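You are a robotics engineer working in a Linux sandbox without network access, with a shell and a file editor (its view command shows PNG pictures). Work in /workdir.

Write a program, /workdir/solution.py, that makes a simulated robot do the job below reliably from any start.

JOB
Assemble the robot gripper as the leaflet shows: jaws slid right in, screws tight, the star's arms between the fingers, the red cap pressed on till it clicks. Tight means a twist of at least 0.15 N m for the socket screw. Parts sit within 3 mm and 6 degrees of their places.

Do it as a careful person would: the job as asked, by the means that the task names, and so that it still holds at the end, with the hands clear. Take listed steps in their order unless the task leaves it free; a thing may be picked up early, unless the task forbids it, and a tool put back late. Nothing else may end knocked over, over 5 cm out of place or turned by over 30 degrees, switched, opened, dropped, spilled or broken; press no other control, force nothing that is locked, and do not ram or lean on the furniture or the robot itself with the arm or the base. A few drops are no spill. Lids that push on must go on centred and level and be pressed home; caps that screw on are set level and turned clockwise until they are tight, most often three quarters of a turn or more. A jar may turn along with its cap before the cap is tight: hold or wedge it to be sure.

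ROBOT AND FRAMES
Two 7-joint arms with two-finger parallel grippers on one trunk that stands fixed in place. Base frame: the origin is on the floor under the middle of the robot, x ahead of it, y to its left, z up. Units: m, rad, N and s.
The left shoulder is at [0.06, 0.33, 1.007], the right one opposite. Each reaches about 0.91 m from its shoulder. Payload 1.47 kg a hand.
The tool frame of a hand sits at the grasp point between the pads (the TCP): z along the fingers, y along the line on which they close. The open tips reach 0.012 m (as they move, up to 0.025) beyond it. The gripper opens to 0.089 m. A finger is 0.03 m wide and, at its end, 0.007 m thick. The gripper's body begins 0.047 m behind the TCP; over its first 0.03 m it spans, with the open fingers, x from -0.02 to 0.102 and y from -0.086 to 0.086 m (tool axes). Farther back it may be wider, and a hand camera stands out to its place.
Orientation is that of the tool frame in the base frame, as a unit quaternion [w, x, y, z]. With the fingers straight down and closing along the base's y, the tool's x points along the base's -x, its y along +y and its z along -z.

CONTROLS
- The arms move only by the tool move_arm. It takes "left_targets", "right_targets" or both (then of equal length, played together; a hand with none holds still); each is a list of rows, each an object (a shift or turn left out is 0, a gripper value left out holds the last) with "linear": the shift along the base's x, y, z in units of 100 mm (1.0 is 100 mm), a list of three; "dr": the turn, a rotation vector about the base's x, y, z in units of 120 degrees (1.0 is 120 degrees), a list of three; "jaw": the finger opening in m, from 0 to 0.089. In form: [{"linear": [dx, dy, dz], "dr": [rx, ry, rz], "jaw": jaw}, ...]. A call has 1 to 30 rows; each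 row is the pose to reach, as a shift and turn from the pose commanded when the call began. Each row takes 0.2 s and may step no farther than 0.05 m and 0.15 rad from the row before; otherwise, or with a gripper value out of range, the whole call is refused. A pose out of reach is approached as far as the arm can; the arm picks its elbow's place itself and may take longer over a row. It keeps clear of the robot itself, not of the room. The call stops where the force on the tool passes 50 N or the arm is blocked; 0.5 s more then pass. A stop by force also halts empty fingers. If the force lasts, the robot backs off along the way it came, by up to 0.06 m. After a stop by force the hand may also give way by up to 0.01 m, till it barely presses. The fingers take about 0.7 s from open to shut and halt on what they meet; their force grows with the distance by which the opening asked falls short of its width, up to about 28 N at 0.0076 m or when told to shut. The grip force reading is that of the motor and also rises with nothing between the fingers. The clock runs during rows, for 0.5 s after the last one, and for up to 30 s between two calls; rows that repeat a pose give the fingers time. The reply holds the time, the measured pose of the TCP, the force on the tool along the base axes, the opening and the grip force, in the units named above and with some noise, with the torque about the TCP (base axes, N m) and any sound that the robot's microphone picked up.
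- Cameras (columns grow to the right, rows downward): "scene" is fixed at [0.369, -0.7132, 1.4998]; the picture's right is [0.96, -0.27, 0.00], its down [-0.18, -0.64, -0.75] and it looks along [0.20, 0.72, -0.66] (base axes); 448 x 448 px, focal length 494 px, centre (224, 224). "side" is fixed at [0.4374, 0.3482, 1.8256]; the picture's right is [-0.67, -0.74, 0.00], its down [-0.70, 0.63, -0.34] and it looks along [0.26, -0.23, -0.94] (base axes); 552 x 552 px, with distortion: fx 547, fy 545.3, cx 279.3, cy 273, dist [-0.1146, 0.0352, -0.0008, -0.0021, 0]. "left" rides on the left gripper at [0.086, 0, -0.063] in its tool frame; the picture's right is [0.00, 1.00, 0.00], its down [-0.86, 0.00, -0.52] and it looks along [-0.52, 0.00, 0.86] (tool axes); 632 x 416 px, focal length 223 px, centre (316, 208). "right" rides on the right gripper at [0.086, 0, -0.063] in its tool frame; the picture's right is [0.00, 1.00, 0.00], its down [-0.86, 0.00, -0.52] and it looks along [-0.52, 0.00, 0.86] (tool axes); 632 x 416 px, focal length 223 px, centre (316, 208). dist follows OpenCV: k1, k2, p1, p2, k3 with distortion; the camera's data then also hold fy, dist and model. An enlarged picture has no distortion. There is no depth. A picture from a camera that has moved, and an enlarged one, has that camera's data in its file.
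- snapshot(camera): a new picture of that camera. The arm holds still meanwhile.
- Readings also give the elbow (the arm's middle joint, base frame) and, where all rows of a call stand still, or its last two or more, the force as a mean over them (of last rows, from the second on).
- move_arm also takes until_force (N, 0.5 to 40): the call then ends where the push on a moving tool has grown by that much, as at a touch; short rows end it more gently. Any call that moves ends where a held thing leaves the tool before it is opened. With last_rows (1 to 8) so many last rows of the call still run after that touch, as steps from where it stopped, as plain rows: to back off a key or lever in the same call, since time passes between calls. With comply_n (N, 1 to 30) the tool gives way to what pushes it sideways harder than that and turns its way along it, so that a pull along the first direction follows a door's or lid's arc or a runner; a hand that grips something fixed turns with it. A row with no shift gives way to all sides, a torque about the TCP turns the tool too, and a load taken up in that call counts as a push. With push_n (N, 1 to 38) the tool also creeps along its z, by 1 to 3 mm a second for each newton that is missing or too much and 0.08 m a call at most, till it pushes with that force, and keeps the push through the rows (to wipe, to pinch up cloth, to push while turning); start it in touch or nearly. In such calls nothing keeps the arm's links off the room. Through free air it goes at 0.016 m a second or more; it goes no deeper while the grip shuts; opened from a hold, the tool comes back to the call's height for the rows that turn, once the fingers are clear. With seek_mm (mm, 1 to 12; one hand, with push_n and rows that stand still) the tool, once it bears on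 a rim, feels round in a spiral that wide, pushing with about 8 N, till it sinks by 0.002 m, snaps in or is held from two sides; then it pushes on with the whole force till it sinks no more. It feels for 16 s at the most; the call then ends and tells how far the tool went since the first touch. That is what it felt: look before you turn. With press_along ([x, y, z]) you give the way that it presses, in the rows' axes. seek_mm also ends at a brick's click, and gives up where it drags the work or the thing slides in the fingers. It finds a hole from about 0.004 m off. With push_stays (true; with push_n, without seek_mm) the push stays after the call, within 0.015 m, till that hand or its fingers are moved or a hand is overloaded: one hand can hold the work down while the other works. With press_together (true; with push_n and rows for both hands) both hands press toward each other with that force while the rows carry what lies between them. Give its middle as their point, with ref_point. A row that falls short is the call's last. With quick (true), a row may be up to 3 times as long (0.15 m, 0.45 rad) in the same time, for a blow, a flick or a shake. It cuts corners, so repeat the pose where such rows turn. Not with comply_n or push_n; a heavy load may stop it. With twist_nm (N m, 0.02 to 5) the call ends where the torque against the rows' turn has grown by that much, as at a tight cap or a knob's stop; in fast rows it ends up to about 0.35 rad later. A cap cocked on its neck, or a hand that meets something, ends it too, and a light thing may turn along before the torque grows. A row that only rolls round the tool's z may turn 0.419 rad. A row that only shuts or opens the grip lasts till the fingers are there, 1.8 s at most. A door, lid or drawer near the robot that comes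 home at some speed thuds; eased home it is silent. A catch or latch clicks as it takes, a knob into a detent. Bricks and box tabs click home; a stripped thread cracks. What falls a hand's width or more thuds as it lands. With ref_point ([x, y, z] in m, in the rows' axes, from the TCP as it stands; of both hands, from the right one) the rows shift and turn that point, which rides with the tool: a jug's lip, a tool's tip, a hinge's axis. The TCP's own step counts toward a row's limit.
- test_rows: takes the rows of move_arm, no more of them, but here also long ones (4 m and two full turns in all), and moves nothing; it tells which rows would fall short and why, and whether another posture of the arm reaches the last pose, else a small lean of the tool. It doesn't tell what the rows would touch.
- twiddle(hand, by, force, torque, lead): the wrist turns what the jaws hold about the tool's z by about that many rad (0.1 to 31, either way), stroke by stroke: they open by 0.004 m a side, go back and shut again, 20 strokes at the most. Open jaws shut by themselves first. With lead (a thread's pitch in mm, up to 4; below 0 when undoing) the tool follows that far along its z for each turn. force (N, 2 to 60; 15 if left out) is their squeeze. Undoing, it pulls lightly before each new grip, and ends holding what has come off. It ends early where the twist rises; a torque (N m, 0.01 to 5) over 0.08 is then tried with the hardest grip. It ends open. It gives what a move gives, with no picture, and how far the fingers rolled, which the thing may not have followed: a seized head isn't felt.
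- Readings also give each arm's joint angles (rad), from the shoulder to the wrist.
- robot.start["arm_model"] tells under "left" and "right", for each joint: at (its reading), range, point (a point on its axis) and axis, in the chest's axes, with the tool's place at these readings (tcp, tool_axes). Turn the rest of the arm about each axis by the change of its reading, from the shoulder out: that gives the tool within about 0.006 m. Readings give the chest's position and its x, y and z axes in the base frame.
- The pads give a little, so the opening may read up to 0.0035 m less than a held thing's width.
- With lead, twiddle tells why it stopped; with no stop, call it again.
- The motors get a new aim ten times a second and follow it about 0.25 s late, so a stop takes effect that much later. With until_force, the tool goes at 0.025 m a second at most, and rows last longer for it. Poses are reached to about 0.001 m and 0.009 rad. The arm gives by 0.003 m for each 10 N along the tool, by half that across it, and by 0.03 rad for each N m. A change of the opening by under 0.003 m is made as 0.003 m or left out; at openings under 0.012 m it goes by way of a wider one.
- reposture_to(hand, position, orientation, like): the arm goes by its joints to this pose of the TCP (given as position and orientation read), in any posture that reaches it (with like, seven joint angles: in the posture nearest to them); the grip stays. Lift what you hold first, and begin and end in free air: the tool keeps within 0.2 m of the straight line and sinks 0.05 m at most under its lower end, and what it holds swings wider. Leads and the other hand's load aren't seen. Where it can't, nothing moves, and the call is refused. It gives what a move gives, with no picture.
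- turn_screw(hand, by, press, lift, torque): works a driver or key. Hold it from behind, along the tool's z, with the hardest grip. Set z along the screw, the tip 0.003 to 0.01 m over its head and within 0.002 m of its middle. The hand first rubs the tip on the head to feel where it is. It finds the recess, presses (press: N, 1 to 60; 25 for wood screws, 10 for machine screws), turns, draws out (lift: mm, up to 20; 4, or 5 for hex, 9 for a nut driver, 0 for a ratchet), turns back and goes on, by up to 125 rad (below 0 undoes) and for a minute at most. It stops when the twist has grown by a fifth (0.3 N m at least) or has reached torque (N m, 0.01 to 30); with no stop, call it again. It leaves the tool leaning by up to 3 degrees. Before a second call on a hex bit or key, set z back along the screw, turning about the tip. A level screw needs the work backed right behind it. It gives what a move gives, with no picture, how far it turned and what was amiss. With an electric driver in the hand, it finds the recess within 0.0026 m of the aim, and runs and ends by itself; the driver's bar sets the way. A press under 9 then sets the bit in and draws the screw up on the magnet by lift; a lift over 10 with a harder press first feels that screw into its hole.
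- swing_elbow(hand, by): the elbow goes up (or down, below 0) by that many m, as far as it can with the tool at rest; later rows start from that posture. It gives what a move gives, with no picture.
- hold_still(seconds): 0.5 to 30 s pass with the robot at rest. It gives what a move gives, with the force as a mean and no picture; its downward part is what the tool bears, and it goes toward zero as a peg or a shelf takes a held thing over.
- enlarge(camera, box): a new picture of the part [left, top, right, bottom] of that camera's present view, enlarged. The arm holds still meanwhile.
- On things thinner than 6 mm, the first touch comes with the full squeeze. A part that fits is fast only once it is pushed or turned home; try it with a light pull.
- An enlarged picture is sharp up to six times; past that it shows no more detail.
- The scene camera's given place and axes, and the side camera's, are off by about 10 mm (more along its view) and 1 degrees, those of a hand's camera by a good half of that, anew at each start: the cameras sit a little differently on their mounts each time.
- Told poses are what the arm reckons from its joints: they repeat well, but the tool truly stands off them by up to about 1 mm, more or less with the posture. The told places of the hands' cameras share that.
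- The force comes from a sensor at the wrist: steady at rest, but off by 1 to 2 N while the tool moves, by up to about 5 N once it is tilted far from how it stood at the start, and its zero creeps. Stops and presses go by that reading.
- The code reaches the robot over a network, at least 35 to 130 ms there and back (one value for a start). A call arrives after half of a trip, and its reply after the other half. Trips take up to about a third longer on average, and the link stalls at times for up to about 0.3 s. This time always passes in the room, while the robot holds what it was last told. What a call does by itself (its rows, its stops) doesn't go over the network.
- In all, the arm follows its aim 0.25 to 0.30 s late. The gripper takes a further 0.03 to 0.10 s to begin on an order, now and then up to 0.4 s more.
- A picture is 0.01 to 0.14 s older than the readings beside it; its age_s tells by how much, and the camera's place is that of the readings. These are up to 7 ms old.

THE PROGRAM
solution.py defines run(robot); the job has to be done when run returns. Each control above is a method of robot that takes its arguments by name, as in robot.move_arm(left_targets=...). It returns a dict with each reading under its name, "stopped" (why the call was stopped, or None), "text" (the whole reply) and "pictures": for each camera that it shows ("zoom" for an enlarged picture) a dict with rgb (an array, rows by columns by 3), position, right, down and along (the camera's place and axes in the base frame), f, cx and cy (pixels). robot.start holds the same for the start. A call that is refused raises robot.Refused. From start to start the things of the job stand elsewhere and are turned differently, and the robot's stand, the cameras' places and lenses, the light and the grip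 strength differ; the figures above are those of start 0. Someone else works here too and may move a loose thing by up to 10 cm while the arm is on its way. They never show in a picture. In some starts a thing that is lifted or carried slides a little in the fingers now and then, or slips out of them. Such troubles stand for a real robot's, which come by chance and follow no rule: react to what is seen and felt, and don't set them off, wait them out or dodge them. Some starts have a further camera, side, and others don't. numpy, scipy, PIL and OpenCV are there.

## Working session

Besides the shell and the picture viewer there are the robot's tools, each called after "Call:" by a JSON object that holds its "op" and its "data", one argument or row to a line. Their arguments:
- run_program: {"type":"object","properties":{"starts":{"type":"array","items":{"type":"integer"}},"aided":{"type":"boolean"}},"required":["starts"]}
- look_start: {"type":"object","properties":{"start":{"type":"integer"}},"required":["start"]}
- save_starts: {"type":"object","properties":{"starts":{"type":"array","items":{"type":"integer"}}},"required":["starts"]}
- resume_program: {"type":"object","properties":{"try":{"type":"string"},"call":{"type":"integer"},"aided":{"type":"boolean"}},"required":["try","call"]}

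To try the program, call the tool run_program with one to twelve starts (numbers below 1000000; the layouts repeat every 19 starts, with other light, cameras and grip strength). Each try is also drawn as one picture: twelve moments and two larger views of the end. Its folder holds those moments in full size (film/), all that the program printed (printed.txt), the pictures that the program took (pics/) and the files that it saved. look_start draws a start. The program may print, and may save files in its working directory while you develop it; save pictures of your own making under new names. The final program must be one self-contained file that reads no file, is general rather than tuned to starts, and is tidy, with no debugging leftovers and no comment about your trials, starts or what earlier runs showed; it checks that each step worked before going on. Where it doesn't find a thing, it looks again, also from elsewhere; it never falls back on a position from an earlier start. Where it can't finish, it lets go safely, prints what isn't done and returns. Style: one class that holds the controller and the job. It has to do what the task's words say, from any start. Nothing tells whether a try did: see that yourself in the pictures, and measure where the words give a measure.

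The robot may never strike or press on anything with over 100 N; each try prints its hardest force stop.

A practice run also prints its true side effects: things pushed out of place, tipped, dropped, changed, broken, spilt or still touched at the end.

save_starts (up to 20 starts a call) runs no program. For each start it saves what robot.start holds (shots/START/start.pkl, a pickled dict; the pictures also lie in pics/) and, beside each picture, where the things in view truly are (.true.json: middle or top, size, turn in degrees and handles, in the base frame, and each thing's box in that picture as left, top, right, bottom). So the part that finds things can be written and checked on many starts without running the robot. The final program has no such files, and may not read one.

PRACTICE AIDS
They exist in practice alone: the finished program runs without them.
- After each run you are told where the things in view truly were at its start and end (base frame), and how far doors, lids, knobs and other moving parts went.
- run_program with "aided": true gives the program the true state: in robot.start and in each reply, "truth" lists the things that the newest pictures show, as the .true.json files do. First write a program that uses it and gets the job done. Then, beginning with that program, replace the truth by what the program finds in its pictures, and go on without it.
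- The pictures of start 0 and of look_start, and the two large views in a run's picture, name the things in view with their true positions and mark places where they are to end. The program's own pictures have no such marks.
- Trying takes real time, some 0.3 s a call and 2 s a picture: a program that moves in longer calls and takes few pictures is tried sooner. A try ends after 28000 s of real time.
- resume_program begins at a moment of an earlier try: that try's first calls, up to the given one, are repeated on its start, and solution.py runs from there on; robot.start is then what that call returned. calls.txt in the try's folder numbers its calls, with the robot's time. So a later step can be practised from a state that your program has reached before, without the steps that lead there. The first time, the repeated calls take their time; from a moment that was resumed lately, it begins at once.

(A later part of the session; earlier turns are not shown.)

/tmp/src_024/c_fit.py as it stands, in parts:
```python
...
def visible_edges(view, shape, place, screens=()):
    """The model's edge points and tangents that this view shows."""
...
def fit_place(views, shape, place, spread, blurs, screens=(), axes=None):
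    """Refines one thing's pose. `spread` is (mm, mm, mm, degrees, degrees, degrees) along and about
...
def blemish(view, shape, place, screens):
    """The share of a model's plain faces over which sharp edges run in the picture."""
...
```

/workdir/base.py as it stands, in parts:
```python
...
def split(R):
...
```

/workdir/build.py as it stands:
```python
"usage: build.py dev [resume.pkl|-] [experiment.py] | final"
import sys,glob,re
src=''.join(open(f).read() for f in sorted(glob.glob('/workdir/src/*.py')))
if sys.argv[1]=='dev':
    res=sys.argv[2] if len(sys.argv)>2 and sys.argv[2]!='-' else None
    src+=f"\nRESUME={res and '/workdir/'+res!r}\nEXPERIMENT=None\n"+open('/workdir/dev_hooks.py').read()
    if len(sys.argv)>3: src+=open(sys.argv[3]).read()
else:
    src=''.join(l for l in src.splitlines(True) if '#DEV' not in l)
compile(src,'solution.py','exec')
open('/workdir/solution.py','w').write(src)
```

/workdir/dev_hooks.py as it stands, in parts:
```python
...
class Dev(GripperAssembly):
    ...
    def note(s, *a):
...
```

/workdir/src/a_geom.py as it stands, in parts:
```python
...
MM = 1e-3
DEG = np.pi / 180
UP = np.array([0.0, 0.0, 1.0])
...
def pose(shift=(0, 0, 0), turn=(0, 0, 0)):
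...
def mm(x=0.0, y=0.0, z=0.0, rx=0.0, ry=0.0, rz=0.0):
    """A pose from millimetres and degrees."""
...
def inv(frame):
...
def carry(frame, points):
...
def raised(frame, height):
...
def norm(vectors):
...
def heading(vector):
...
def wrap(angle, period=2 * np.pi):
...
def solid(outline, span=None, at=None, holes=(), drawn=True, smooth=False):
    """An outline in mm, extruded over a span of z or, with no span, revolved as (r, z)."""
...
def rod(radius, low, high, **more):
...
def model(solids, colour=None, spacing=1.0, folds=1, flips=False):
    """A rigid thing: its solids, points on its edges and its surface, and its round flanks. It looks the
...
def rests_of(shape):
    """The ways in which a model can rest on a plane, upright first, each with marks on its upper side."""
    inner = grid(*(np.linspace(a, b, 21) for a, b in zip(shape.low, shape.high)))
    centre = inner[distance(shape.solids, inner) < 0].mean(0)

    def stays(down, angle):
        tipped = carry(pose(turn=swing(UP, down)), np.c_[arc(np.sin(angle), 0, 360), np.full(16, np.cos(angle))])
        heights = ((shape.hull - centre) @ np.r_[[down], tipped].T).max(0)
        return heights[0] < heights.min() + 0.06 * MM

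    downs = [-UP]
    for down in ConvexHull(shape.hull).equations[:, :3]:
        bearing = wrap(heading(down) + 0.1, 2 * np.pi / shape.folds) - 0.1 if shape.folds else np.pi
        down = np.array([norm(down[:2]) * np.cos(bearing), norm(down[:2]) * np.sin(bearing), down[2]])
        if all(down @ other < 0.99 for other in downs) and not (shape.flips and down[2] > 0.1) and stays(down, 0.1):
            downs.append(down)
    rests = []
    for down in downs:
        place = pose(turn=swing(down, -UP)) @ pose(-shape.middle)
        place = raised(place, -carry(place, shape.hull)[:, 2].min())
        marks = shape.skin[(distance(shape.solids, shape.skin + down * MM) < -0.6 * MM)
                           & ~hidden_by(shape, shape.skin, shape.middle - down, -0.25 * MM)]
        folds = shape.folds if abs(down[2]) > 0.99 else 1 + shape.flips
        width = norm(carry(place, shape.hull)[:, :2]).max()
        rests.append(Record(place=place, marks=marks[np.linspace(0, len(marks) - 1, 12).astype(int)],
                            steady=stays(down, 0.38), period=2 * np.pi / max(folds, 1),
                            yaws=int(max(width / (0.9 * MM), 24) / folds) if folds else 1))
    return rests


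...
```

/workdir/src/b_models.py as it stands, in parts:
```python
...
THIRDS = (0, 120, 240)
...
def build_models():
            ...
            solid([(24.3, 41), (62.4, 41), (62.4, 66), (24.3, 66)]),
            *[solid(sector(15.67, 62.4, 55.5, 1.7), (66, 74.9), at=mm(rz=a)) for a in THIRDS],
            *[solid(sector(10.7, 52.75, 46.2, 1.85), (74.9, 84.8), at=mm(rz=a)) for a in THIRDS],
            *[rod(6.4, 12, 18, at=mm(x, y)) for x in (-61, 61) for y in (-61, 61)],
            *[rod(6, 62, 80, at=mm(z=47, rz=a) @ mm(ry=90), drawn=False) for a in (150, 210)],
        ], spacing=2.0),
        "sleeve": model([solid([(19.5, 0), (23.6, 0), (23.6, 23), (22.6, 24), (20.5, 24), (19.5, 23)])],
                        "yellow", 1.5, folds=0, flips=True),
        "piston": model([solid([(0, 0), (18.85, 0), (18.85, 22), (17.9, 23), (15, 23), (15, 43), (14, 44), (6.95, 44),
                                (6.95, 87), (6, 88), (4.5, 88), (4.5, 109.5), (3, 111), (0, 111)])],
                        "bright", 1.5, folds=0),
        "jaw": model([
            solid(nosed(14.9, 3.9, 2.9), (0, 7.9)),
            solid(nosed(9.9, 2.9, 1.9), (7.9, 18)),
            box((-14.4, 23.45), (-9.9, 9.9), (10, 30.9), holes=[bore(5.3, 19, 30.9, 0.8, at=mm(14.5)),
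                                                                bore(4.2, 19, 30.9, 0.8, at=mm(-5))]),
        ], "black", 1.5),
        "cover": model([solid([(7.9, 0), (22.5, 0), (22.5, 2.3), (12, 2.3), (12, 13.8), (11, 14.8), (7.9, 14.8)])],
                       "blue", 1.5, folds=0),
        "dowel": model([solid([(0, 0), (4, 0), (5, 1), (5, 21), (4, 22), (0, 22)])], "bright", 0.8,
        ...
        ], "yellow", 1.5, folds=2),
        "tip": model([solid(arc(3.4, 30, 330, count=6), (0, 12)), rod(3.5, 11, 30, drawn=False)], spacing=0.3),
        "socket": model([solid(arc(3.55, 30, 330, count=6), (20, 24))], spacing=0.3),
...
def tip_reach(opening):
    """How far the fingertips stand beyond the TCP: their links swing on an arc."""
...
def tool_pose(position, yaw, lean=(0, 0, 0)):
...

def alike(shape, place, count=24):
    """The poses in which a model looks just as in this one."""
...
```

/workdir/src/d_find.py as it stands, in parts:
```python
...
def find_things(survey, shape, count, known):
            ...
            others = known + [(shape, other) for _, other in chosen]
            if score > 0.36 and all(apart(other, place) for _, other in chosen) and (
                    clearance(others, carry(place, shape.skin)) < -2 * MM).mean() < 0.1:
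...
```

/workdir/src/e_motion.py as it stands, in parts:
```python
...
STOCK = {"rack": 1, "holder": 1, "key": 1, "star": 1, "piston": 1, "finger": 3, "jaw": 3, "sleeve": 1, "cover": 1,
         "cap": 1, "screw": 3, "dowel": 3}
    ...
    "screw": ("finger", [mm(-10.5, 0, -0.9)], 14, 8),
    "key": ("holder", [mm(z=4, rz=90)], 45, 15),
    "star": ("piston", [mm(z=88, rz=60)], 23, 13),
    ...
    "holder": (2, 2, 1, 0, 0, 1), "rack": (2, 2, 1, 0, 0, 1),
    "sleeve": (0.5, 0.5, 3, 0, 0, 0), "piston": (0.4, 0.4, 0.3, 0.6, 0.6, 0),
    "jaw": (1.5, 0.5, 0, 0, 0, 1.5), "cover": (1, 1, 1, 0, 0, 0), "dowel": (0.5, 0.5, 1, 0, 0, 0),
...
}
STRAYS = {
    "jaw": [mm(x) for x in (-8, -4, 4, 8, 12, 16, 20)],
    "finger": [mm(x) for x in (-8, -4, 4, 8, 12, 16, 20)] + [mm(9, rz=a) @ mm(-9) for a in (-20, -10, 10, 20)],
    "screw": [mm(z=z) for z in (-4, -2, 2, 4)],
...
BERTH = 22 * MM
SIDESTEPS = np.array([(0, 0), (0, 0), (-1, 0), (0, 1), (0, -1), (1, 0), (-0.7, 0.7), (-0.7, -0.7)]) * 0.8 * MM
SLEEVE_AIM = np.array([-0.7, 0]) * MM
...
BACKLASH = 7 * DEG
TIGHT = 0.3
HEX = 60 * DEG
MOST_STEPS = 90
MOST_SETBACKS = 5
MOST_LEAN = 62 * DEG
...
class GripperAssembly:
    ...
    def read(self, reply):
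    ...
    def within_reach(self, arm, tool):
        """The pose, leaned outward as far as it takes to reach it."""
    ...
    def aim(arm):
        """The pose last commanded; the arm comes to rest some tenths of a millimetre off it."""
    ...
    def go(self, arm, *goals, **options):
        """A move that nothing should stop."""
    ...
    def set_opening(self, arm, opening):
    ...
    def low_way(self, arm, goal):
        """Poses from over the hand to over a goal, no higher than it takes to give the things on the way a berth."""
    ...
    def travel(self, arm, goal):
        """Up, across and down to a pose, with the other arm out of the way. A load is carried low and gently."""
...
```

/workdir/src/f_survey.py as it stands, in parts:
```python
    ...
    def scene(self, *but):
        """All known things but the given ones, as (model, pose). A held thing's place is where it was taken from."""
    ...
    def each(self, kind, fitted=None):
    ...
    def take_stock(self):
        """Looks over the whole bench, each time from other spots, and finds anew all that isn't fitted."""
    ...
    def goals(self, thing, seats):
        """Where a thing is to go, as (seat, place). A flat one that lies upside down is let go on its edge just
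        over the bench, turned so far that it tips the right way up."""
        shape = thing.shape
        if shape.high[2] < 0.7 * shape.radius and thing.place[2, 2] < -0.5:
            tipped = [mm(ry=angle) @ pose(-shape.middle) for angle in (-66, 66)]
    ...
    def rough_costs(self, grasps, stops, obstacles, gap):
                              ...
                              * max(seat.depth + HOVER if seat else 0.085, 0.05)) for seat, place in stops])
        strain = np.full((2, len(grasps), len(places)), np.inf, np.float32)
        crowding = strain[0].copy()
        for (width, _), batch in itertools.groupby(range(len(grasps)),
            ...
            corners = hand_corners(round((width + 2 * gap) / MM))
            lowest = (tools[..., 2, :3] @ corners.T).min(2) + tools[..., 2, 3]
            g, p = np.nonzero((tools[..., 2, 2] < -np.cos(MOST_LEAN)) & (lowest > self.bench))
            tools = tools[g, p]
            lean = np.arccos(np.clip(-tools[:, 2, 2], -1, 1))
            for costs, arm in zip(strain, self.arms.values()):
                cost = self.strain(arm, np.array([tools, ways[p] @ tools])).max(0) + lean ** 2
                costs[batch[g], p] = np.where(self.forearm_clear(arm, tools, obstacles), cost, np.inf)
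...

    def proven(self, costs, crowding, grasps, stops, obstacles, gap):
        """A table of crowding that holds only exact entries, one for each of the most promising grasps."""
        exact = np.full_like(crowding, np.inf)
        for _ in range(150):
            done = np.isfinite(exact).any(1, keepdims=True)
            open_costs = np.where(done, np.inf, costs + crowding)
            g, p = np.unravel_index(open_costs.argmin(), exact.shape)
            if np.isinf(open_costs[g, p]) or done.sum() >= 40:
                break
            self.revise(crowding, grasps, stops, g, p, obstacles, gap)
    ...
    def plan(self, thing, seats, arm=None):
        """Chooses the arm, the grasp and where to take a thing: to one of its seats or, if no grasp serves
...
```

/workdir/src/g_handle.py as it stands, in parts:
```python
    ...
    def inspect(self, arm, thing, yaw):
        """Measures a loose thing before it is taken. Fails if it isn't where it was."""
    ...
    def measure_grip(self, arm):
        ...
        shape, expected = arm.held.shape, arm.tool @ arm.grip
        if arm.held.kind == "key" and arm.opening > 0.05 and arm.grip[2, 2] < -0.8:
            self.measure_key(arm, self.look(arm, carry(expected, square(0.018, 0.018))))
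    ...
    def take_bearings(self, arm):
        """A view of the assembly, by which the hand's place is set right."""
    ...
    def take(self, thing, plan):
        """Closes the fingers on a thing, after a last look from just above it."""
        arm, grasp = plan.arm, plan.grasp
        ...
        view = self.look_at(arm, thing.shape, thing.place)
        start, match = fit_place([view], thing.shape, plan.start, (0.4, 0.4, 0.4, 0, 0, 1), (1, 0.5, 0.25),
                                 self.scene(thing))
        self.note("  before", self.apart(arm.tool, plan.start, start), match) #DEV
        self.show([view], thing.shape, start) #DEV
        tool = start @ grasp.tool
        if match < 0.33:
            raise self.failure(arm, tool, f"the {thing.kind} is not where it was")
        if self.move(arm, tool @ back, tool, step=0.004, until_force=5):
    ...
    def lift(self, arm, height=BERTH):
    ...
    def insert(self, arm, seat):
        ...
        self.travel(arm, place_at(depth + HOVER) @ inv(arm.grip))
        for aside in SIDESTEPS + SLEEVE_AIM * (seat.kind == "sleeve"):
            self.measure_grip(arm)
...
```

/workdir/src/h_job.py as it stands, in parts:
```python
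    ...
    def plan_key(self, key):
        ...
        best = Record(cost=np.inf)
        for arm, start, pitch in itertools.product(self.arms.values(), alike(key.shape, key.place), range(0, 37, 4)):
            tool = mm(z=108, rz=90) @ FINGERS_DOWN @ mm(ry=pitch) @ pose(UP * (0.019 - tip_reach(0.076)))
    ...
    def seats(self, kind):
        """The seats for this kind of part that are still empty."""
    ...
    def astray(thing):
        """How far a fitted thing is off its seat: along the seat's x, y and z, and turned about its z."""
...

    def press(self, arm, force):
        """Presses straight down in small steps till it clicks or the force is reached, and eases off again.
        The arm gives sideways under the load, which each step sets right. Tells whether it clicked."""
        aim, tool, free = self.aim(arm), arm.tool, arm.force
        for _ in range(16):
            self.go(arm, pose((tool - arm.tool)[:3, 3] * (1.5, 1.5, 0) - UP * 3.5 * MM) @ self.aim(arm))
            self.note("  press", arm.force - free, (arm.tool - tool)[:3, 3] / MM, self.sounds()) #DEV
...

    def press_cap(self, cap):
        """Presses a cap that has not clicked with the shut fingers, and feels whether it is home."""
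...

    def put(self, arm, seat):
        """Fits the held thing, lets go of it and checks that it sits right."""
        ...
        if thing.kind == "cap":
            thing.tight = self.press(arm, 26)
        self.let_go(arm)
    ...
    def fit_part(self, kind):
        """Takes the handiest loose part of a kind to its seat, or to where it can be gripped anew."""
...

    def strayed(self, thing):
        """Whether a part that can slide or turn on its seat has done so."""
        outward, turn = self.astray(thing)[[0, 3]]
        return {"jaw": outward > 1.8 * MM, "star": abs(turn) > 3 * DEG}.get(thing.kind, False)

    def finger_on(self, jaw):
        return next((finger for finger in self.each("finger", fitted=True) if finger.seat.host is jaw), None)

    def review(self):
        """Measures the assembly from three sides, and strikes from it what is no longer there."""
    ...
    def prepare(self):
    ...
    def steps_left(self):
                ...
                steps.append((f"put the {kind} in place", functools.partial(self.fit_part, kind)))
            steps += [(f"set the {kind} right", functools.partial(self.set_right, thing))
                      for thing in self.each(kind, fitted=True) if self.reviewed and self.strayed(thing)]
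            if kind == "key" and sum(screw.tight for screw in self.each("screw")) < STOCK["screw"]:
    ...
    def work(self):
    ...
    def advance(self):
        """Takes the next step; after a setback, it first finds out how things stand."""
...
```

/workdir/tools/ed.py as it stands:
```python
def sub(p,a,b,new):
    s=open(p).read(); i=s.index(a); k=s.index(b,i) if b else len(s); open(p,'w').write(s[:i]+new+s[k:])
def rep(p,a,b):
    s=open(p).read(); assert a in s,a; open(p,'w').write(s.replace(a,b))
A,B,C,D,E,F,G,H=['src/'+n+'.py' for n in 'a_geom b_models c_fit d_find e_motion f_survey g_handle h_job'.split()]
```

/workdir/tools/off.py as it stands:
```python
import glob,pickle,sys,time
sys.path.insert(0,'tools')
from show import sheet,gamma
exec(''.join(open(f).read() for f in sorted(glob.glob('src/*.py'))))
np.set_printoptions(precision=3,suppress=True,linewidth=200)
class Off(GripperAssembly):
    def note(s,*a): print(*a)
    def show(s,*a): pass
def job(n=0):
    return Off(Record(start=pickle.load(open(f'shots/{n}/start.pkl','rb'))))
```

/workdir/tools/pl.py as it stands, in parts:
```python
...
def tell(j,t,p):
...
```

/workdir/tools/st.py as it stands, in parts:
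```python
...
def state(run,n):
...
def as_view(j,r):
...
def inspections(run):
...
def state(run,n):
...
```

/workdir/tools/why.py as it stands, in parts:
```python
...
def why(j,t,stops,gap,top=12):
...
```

View /workdir/v/m.png

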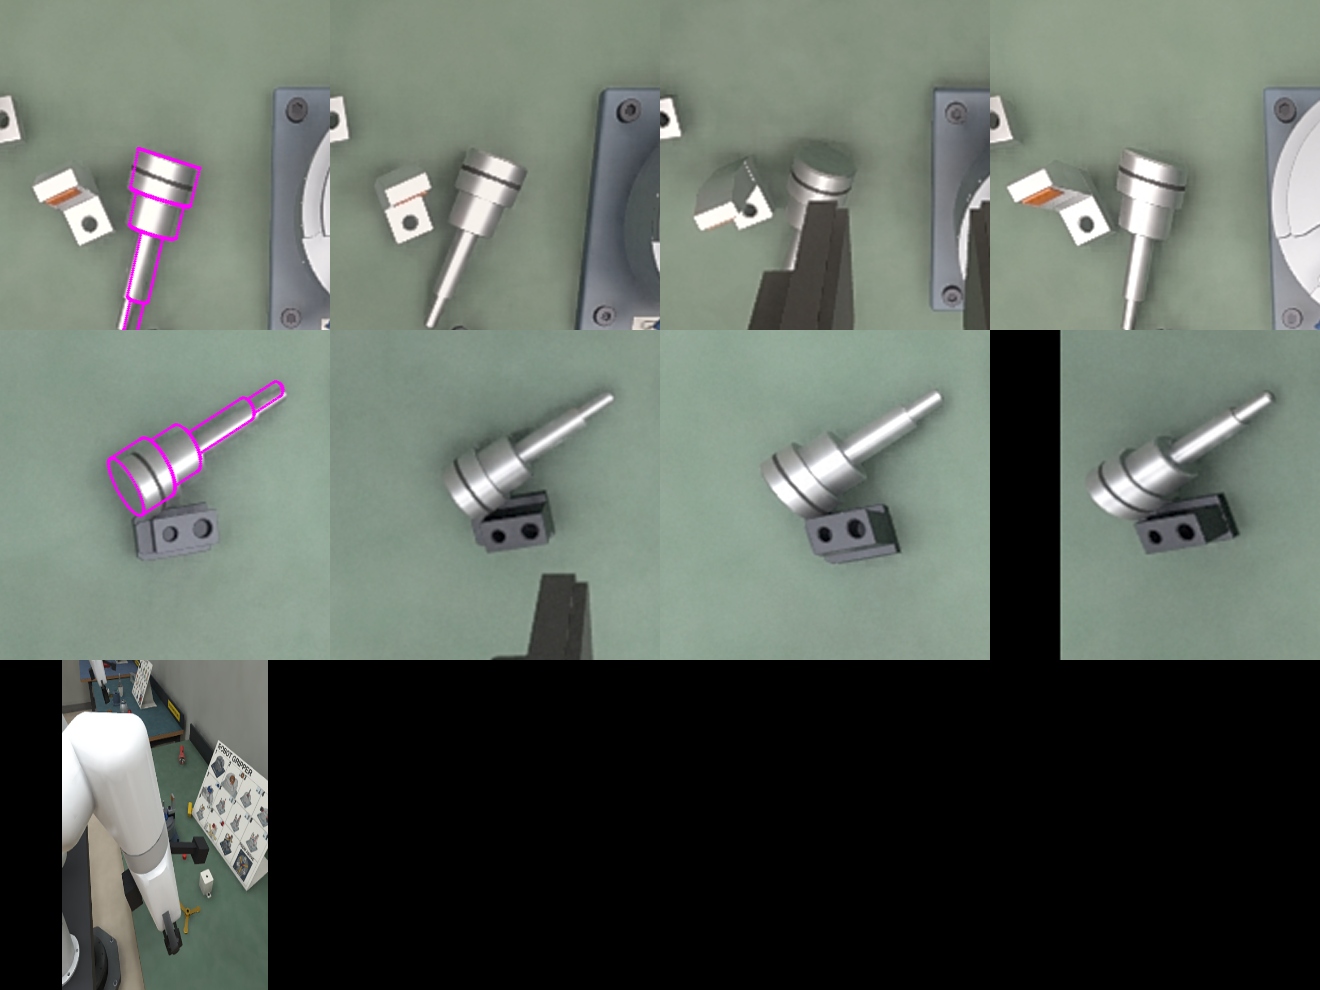

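```bash
cd /workdir && cat > /tmp/t5.py <<'EOF'
exec(open('tools/st.py').read())
j=job()
cases=[]
for run in ('030_start5','030_start18'):
    for rs in inspections(run):
        if rs and rs[0]['kind']==['piston'] and rs[0]['n'] in (117,236,83,166,174): cases.append(([as_view(j,r) for r in rs],rs[0]['place']))
def pm(a,b):
    g=[(18.85,a),(17.8,a),(17.8,b),(18.85,b)] if a else []
    return model([solid([(0, 0), (18.85, 0),*g, (18.85, 22), (17.9, 23), (15, 23), (15, 43), (14, 44), (6.95, 44),(6.95, 87), (6, 88), (4.5, 88), (4.5, 109.5), (3, 111), (0, 111)])],None,1.5,folds=0)
for a,b in ((0,0),(7,11),(8,12),(9,12),(9,13),(10,13),(10,14),(9.5,13.5),(11,15)):
    m=pm(a,b); out=[]
    for V,p in cases:
        q,s=fit_place(V,m,p,(1,1,1,1,1,1),(.7,.3)); out.append('%.2f/%.2f'%(s,np.mean([blemish(v,m,q,[]) for v in V])))
    print(a,b,out)
EOF
python3 /tmp/t5.py
```

```text
0 0 ['0.49/0.27', '0.45/0.33', '0.53/0.26', '0.47/0.34', '0.45/0.30']
7 11 ['0.47/0.27', '0.39/0.37', '0.49/0.24', '0.42/0.32', '0.43/0.29']
8 12 ['0.47/0.27', '0.43/0.30', '0.49/0.24', '0.46/0.28', '0.43/0.24']
9 12 ['0.46/0.27', '0.50/0.27', '0.49/0.26', '0.53/0.27', '0.50/0.21']
9 13 ['0.47/0.27', '0.44/0.30', '0.49/0.26', '0.47/0.30', '0.44/0.26']
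10 13 ['0.47/0.28', '0.48/0.23', '0.49/0.26', '0.47/0.27', '0.44/0.20']
10 14 ['0.46/0.27', '0.41/0.27', '0.49/0.26', '0.43/0.28', '0.40/0.23']
9.5 13.5 ['0.46/0.28', '0.43/0.27', '0.49/0.26', '0.46/0.29', '0.42/0.25']
11 15 ['0.46/0.27', '0.39/0.36', '0.49/0.26', '0.42/0.32', '0.43/0.27']
```

```bash
cd /workdir && cp -r src /tmp/src_030 && cat > /tmp/e.py <<'EOF'
exec(open('tools/ed.py').read())
rep(A,"    def stays(down, angle):","    def stays(down, angle, centre=centre):")
rep(A,"steady=stays(down, 0.38), period=2 * np.pi / max(folds, 1),\n                            yaws=","steady=stays(down, 0.38) and stays(down, 0.5, shape.middle),\n                            period=2 * np.pi / max(folds, 1),\n                            yaws=")
sub(B,'        "piston": model(','        "jaw": model(','''        "piston": model([solid([(0, 0), (18.85, 0), (18.85, 9.4), (17.8, 9.4), (17.8, 12.3), (18.85, 12.3), (18.85, 22),
                                (17.9, 23), (15, 23), (15, 43), (14, 44), (6.95, 44), (6.95, 87), (6, 88), (4.5, 88),
                                (4.5, 109.5), (3, 111), (0, 111)])], "bright", 1.5, folds=0),
''')
rep(B,'count=6), (0, 12)), rod(3.5, 11, 30, drawn=False)], spacing=0.3)','count=6), (0, 24)), rod(3.5, 23, 40, drawn=False)], spacing=0.3)')
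rep(B,'''def alike(shape, place, count=24):''','''def shows_tip(grip, width):
    """Whether the key is held by its handle's ends, with its tip in the camera's sight."""
    return width > 0.05 and -15 * DEG < np.arctan2(-grip[0, 2], -grip[2, 2]) < 63 * DEG


def alike(shape, place, count=24):''')
rep(D,"if score > 0.36 and all(apart","if score > 0.33 and all(apart")
rep(E,'''STRAYS = {
''','''STRAYS = {
    "sleeve": [mm(z=z) for z in range(-28, 29, 4)],
''')
rep(E,'"sleeve": (0.5, 0.5, 3, 0, 0, 0)','"sleeve": (0.5, 0.5, 3, 1, 1, 0)')
rep(F,'''A flat one that lies upside down is let go on its edge just
        over the bench, turned so far that it tips the right way up."""''','''A low one that lies upside down is let go on its edge just
        over the bench, turned so far that it can't tip back."""''')
rep(F,"if shape.high[2] < 0.7 * shape.radius and","if shape.high[2] < 17 * MM and")
rep(F,'''            g, p = np.nonzero((tools[..., 2, 2] < -np.cos(MOST_LEAN)) & (lowest > self.bench))
''','''            guided = ~in_holder | np.array([[shows_tip(inv(grasps[g].tool), width)] for g in batch])
            g, p = np.nonzero((tools[..., 2, 2] < -np.cos(MOST_LEAN)) & (bottom > self.bench) & guided)
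''')
rep(F,"            lowest = (tools[..., 2, :3] @ corners.T)","            bottom = (tools[..., 2, :3] @ corners.T)")
rep(F,'''        strain = np.full((2, len(grasps), len(places)), np.inf, np.float32)
''','''        in_holder = np.array([seat is not None and seat.kind == "key" for seat, _ in stops])
        strain = np.full((2, len(grasps), len(places)), np.inf, np.float32)
''')
sub(F,'    def proven(','            g, p = np.unravel_index(open_costs','''    def proven(self, costs, crowding, grasps, stops, obstacles, gap):
        """A table of crowding that holds only exact entries, for promising grasps from all sorts of angles."""
        exact = np.full_like(crowding, np.inf)
        slants = np.round([grasp.tool[2, 2] for grasp in grasps], 1)
        for _ in range(200):
            done = np.isfinite(exact).any(1)
            glut = 0.2 * (slants[:, None] == slants[done]).sum(1) ** 2
            open_costs = costs + crowding + np.where(done, np.inf, glut)[:, None]
''')
rep(F,"done.sum() >= 40","done.sum() >= 60")
rep(G,'if arm.held.kind == "key" and arm.opening > 0.05 and arm.grip[2, 2] < -0.8:','if arm.held.kind == "key" and shows_tip(arm.grip, arm.opening):')
rep(G,'''after a last look from just above it."""''','''after a last look from just above it, if it shows from there."""''')
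rep(G,'''        start, match = fit_place([view], thing.shape, plan.start, (0.4, 0.4, 0.4, 0, 0, 1), (1, 0.5, 0.25),
                                 self.scene(thing))
''','''        others = self.scene(thing)
        start, match = fit_place([view], thing.shape, plan.start, (0.4, 0.4, 0.4, 0, 0, 1), (1, 0.5, 0.25), others)
        shown, whole = (len(visible_edges(view, thing.shape, start, screens)[0]) for screens in (others, ()))
''')
rep(G,"        if match < 0.33:\n","        if match < 0.33 and shown > 0.3 * whole:\n")
rep(G,'''for aside in SIDESTEPS + SLEEVE_AIM * (seat.kind == "sleeve"):''','''for aside in {"sleeve": SIDESTEPS + SLEEVE_AIM, "key": 2.2 * SIDESTEPS}.get(seat.kind, SIDESTEPS):''')
rep(E,"(-0.7, 0.7), (-0.7, -0.7)]) * 0.8 * MM","(-0.7, 0.7), (-0.7, -0.7),\n                      (-1.8, 0), (1.8, 0)]) * 0.8 * MM")
rep(E,'[mm(z=4, rz=90)], 45, 15)','[mm(z=4, rz=90)], 45, 22)')
rep(H,"range(0, 37, 4)","range(0, 37, 2)")
sub(H,'    def press_cap(','    def put(','''    def poke(self, spot, yaw, force):
        """Presses on a spot with the shut fingers. Tells whether it clicked or the fingers got down to the spot."""
        arm = self.arms[self.working]
        facing = heading(spot - arm.shoulder) + np.pi
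        tool = self.within_reach(arm, tool_pose(spot + UP * 0.06, facing + wrap(yaw - facing, np.pi)))
        tool[:3, 3] += spot - carry(tool, UP * tip_reach(0))
        tool = raised(tool, 7 * MM * norm(tool[:2, 2]))
        self.set_opening(arm, 0)
        self.travel(arm, raised(tool, 0.03))
        self.take_bearings(arm)
        self.go(arm, raised(tool, 0.02))
        done = self.press(arm, force, 0.034) or (arm.tool - tool)[2, 3] < 2 * MM
        self.note("  pressed", done, (arm.tool - tool)[:3, 3] / MM) #DEV
        self.go(arm, raised(tool, 0.03))
        return done

    def press_cap(self, cap):
        """Presses a cap that has not clicked once more."""
        cap.tight = self.poke(carry(cap.seat.host.place @ cap.seat.offset, UP * cap.shape.high[2]), 0, 32)
        if not cap.tight:
            raise RuntimeError("the cap does not click")

    def tap_sleeve(self, sleeve):
        """Taps a sleeve that has stuck in the bore on its rim, at each slot in turn, till it drops."""
        slots = [self.body.place @ mm(rz=angle) for angle in THIRDS]
        for slot in sorted(slots, key=lambda slot: slot[:3, 0] @ sleeve.place[:3, 2]):
            if self.strayed(sleeve):
                self.poke(carry(slot, np.array([9, 0, 78]) * MM), heading(slot[:3, 0]), 5)
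                self.review()

''')
sub(H,'    def press(self','        aim, tool, free =','''    def press(self, arm, force, way):
        """Presses straight down in small steps till it clicks or the force or the way is spent, and eases off again.
        The arm gives sideways under the load, which each step sets right. Tells whether it clicked."""
''')
rep(H,'''        for _ in range(16):
            self.go(arm, pose((tool - arm.tool)[:3, 3] * (1.5, 1.5, 0) - UP * 3.5 * MM) @ self.aim(arm))''','''        for _ in range(round(way / PRESS_STEP)):
            self.go(arm, pose((tool - arm.tool)[:3, 3] * (1.5, 1.5, 0) - UP * PRESS_STEP) @ self.aim(arm))''')
rep(E,"TIGHT = 0.3\n","TIGHT = 0.3\nPRESS_STEP = 3.5 * MM\n")
rep(H,"self.press(arm, 26)","self.press(arm, 26, 0.055)")
sub(H,'    def strayed(','    def finger_on(','''    def strayed(self, thing):
        """Whether a part that can slide or turn on its seat has done so, or one that is to drop has not."""
        outward, _, high, turn = self.astray(thing)
        strays = {"sleeve": high > 6 * MM, "jaw": outward > 1.8 * MM, "star": abs(turn) > 3 * DEG}
        return strays.get(thing.kind, False)

''')
rep(H,'''            steps += [(f"set the {kind} right", functools.partial(self.set_right, thing))
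''','''            mend = self.tap_sleeve if kind == "sleeve" else self.set_right
            steps += [(f"set the {kind} right", functools.partial(mend, thing))
''')
EOF
python3 /tmp/e.py; grep -h "  press " runs/029_start{2,9}/out.txt | cut -c1-100; cat > /tmp/t3.py <<'EOF'
exec(open('tools/why.py').read().split("\nif __name__")[0])
j=job()
for k,m in j.models.items():
    if m.rests and k not in('holder','rack'): print(k,[(r.place[2,:3].round(2).tolist()) for r in m.rests if not r.steady])
for run,n,kind in (('030_start5',1721,'star'),('030_start7',1751,'cap'),('030_start7',1166,'key'),('030_start7',1277,'key'),('030_start5',1023,'key'),('029_start8',729,'key'),('029_start13',981,'key')):
    j=state(run,n); t=j.each(kind)[0]; j.note=lambda *a:0; t0=time.time()
    if kind=='cap': t.place=pose((*t.place[:2,3],j.bench))@t.shape.rests[-1].place
    for _ in range(4):
        try: p=j.plan(t,j.seats(kind)); tell(j,t,p)
        except RuntimeError as e: print(e); break
        t.place=p.end
        if p.final or kind!='key': break
    print(time.time()-t0)
EOF
python3 /tmp/t3.py
```

```text
1952s #828   press [-0.5 -0.8 3.7] [0.10 0.30 -0.10] 
1953s #829   press [-1.2 -0.7 7.8] [-0.1 0.5 -1.0] ['heard: snap']
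1812s #731   press [0.1 0.0 3.2] [-0.1 0.0 -1.0] ['heard: snap']
sleeve []
piston []
jaw [[0.82, -0.0, -0.57], [1.0, -0.0, 0.0]]
cover []
dowel []
finger [[0.0, 0.0, -1.0]]
screw [[0.0, 0.0, 1.0]]
star []
cap [[0.71, -0.0, -0.7]]
key [[0.0, 0.0, 1.0], [-0.0, 0.13, -0.99], [0.0, 0.38, -0.92], [0.0, 0.61, -0.79]]
state 1721
 -> left cost 8.4 hold 1.71 depth 10.0 width 12 gap 4.0 lean 15(cam -0.3) 15(cam -0.3) strain 0.17 0.07 crowd 0.10 0.11 to None [ 0.  0. -1.]
6.247482538223267
state 1751
 -> right cost 6.7 hold 2.11 depth 5.0 width 20 gap 4.0 lean 30(cam -0.5) 60(cam 0.9) strain 0.05 0.30 crowd 0.49 0.23 to None [ 1. -0.  0.]
4.92594051361084
state 1166
 -> right cost 6.4 hold 0.37 depth 10.0 width 76 gap 4.0 lean 4(cam -0.1) 4(cam -0.1) strain 0.02 0.12 crowd 0.10 0.10 to None [0.  1.  0.1]
 -> right cost 6.1 hold 0.99 depth 15.5 width 76 gap 4.0 lean 26(cam 0.4) 60(cam -0.9) strain 0.40 0.50 crowd 0.40 0.09 to holder [0. 0. 1.]
 -> right cost 1.6 hold 0.45 depth 15.5 width 76 gap 5.0 lean 15(cam 0.3) 15(cam 0.3) strain 0.08 0.04 crowd 0.09 0.09 to holder [0. 0. 1.]
18.99006462097168
state 1277
 -> right cost 4.8 hold 0.28 depth 10.0 width 76 gap 4.0 lean 26(cam 0.4) 60(cam -0.9) strain 0.17 0.55 crowd 0.10 0.09 to holder [0. 0. 1.]
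 -> right cost 1.5 hold 0.45 depth 15.5 width 76 gap 5.0 lean 15(cam 0.3) 15(cam 0.3) strain 0.08 0.04 crowd 0.09 0.09 to holder [0. 0. 1.]
10.98431921005249
state 1022
 -> right cost 6.0 hold 0.50 depth 4.0 width 6 gap 4.0 lean 11(cam 0.2) 11(cam 0.2) strain 0.24 0.19 crowd 0.22 0.16 to None [0.  1.  0.1]
 -> right cost 5.3 hold 0.66 depth 15.5 width 76 gap 5.0 lean 26(cam 0.4) 60(cam -0.9) strain 0.17 0.62 crowd 0.11 0.09 to holder [0. 0. 1.]
14.5305814743042
state 729
 -> right cost 4.3 hold 0.57 depth 6.5 width 76 gap 4.0 lean 26(cam 0.4) 60(cam -0.9) strain 0.23 0.04 crowd 0.23 0.09 to holder [0. 0. 1.]
 -> right cost 0.8 hold 0.29 depth 13.0 width 76 gap 5.0 lean 7(cam -0.1) 7(cam -0.1) strain 0.03 0.00 crowd 0.09 0.09 to holder [0. 0. 1.]
11.23334550857544
state 981
 -> right cost 5.7 hold 0.42 depth 10.0 width 76 gap 4.0 lean 4(cam 0.1) 4(cam 0.1) strain 0.03 0.23 crowd 0.10 0.10 to None [0.  1.  0.1]
 -> right cost 3.9 hold 0.28 depth 10.0 width 76 gap 4.0 lean 26(cam 0.4) 60(cam -0.9) strain 0.21 0.03 crowd 0.12 0.09 to holder [0. 0. 1.]
 -> right cost 0.9 hold 0.29 depth 13.0 width 76 gap 5.0 lean 7(cam -0.1) 7(cam -0.1) strain 0.06 0.01 crowd 0.09 0.09 to holder [0. 0. 1.]
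13.568325757980347
```

```bash
cd /workdir && python3 - <<'EOF'
exec(open('tools/ed.py').read())
rep(F,".max(0) + lean ** 2",".max(0) + lean ** 2 + 0.5 * lean ** 6")
EOF
cat > e1.py <<'EOF'
def EXPERIMENT(j):
    j.review()
    for _ in range(3): j.advance()
EOF
ls runs/030_start18/state_7*; python3 build.py dev runs/030_start18/state_79.pkl e1.py
```

```text
runs/030_start18/state_79.pkl
```

Call:
{"op": "resume_program", "data": {
  "try": "030_start18",
  "call": 79
}}

```text
start 18: the program ran to its end; ended at 339 s after 58 calls; force stops 0; side effects: none; picture: runs/031_start18/film.png
truly, at the start (base frame, m): bronze guide sleeve middle [0.77, 0.151, 0.752], turned -27.0 degrees; piston middle [0.688, 0.153, 0.796], turned -32.0 degrees; blue chip cover middle [0.757, -0.057, 0.748], turned 18.0 degrees; black base jaw middle [0.532, 0.067, 0.755], turned 64.0 degrees; dowel pin middle [0.664, -0.183, 0.751], turned -126.0 degrees; aluminium finger middle [0.751, 0.022, 0.771], turned -68.0 degrees; black base jaw middle [0.442, 0.081, 0.755], turned 87.0 degrees; dowel pin middle [0.455, -0.147, 0.751], turned -72.0 degrees; aluminium finger middle [0.638, 0.081, 0.771], turned 129.0 degrees; black base jaw middle [0.526, 0.293, 0.755], turned -85.0 degrees; dowel pin middle [0.509, -0.218, 0.751], turned -70.0 degrees; aluminium finger middle [0.603, 0.165, 0.771], turned -83.0 degrees; brass pusher star middle [0.589, -0.422, 0.747], turned -88.0 degrees; socket screw middle [0.515, -0.305, 0.758], turned -90.0 degrees; socket screw middle [0.515, -0.345, 0.758], turned -90.0 degrees; socket screw middle [0.515, -0.385, 0.758], turned -90.0 degrees
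truly, at the end (base frame, m): bronze guide sleeve middle [0.61, -0.1, 0.792], turned -60.0 degrees; piston middle [0.61, -0.1, 0.835], turned -33.0 degrees; blue chip cover middle [0.757, -0.057, 0.748], turned 18.0 degrees; black base jaw middle [0.532, 0.067, 0.755], turned 64.0 degrees; dowel pin middle [0.664, -0.183, 0.751], turned -126.0 degrees; aluminium finger middle [0.751, 0.022, 0.771], turned -68.0 degrees; black base jaw middle [0.442, 0.081, 0.755], turned 87.0 degrees; dowel pin middle [0.455, -0.147, 0.751], turned -72.0 degrees; aluminium finger middle [0.638, 0.081, 0.771], turned 129.0 degrees; black base jaw middle [0.525, 0.292, 0.755], turned -85.0 degrees; dowel pin middle [0.509, -0.218, 0.751], turned -70.0 degrees; aluminium finger middle [0.603, 0.165, 0.771], turned -83.0 degrees; brass pusher star middle [0.589, -0.422, 0.747], turned -88.0 degrees; socket screw middle [0.515, -0.305, 0.758], turned -90.0 degrees; socket screw middle [0.515, -0.345, 0.758], turned -90.0 degrees; socket screw middle [0.515, -0.385, 0.758], turned -90.0 degrees
FAILED
```

```bash
cd /workdir && grep -v "bearings\|plan pass" runs/031_start18/out.txt | cut -c1-130 | tail -50
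```

```text
234s #97   press [-0.10 -0.20 -0.10] [0.5 1.1 -24.6] 
235s #98   press [0.10 -0.20 -0.20] [0.4 -0.4 -28.7] 
236s #99   press [-0.10 0.00 -0.20] [-0.8 -0.3 -31.6] 
237s #100   press [-1.0 0.7 2.5] [0.4 0.2 -33.9] 
238s #101   pressed True [0.3 0.0 -13.4]
251s #108   locate sleeve [0.3 0.3 -22.3 -0.6 0.1 -0.0] 0.70 
251s #108 CHECK step 12:05:42 cpu 9 MB 152
251s #108 FIT piston [0.689 0.153 0.740] 1.00
267s #112   inspect piston [-0.73 -0.27 -0.05] 0.46 0.0788
267s #112   sunk -0.57 0.0000
267s #112   plan left 0.83 0.0280 0.15 7.00 False
277s #115   before [-0.21 0.06 -0.15 -0.00 -0.00 0.00] 0.56
281s #117   closed 0.0140 0.0139 [-0.60 0.20 0.10] [-0.48 0.23 0.36 0.10 0.20 -0.05]
283s #118   way [87.5 90.5 91.5 91.5 93.5 93.5 93.5]
289s #120   grip [0.62 -0.89 0.21 0.59 -0.34 0.08] 0.55 0.55 0.0137
297s #123   insert True [0.5 -0.6 4.5 0.1 -0.1 -0.1] [0.1 0.1 1.7] 
300s #126   locate piston [-0.02 -0.19 0.03 -0.11 -0.35 0.00] 0.57 
300s #126 CHECK step 12:06:28 cpu 23 MB 184
300s #126 FIT jaw [0.527 0.294 0.740] 1.00
327s #130   inspect jaw [-1.2 0.1 0.5] 0.72 0.0113
327s #130   sunk -1.51 0.0000
327s #130   plan left 1.09 0.0065 0.14 7.00 False
334s #133   before [-0.92 -0.18 0.04 0.02 0.00 -0.12] 0.76
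337s #135   closed 0.0200 0.0198 [0.20 0.00 0.50] [-0.06 0.04 0.15 0.03 0.14 0.01]
339s #137 Traceback (most recent call last):
  File "solution.py", line 2369, in run
    try: (EXPERIMENT or Dev.work)(j)
         ~~~~~~~~~~~~~~~~~~~~~~~~^^^
  File "solution.py", line 2373, in EXPERIMENT
    for _ in range(3): j.advance()
                       ~~~~~~~~~^^
  File "solution.py", line 2289, in advance
    action()
    ~~~~~~^^
  File "solution.py", line 2153, in fit_part
    self.lift(plan.arm)
    ~~~~~~~~~^^^^^^^^^^
  File "solution.py", line 1808, in lift
    self.go(arm, raised(self.aim(arm), height), step=0.007)
    ~~~~~~~^^^^^^^^^^^^^^^^^^^^^^^^^^^^^^^^^^^^^^^^^^^^^^^^
  File "solution.py", line 1281, in go
    if self.move(arm, *goals, **options):
       ~~~~~~~~~^^^^^^^^^^^^^^^^^^^^^^^^
  File "solution.py", line 1277, in move
    return self.play(arm, poses + poses[-1:] * rest, **options)
           ~~~~~~~~~^^^^^^^^^^^^^^^^^^^^^^^^^^^^^^^^^^^^^^^^^^^
  File "solution.py", line 1272, in play
    raise RuntimeError(f"the {lost.kind} slipped out of the fingers")
RuntimeError: the jaw slipped out of the fingers
```

```bash
cd /workdir && python3 - <<'EOF'
exec(open('tools/ed.py').read())
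rep(H,"np.array([9, 0, 78])","np.array([9, 0, 83])")
EOF
cat > e1.py <<'EOF'
def EXPERIMENT(j):
    global STOCK
    j.prepare(); j.take_stock(); j.stock_known = True
    rng = np.random.default_rng(int(j.body.place[1, 3] * 1e5) % 1000)
    j.steps_left = lambda: [] if j.each('key', fitted=True) else [('key', lambda: j.fit_part('key'))]
    j.review = lambda: None
    for k in range(3):
        key = j.each('key', fitted=True)
        if not key: break
        key = key[0]; seat = key.seat; key.seat, key.fitted = None, False
        try:
            plan = j.plan(key, [seat]); arm = plan.arm
            j.inspect(arm, key, np.pi); plan = j.plan(key, [seat], arm); j.take(key, plan); j.lift(arm, 0.05)
            goal = pose(j.body.place[:3, 3] + (0, 0, 0.16) - key.place[:3, 3]) @ plan.start @ plan.grasp.tool
            way = j.low_way(arm, goal); n = rng.integers(len(way) * 3 // 4); j.go(arm, *way[:n + 1], step=0.022)
            j.note('INJECT key', n / len(way), (arm.tool @ arm.grip)[:3, 3]); arm.held = None; j.set_opening(arm, arm.opening + 8 * MM)
        except RuntimeError as e: j.note('SETBACK', e)
        j.stock_known = False; j.setbacks = 2
        j.work()
EOF
python3 build.py dev - e1.py
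```

```text
(no output)
```

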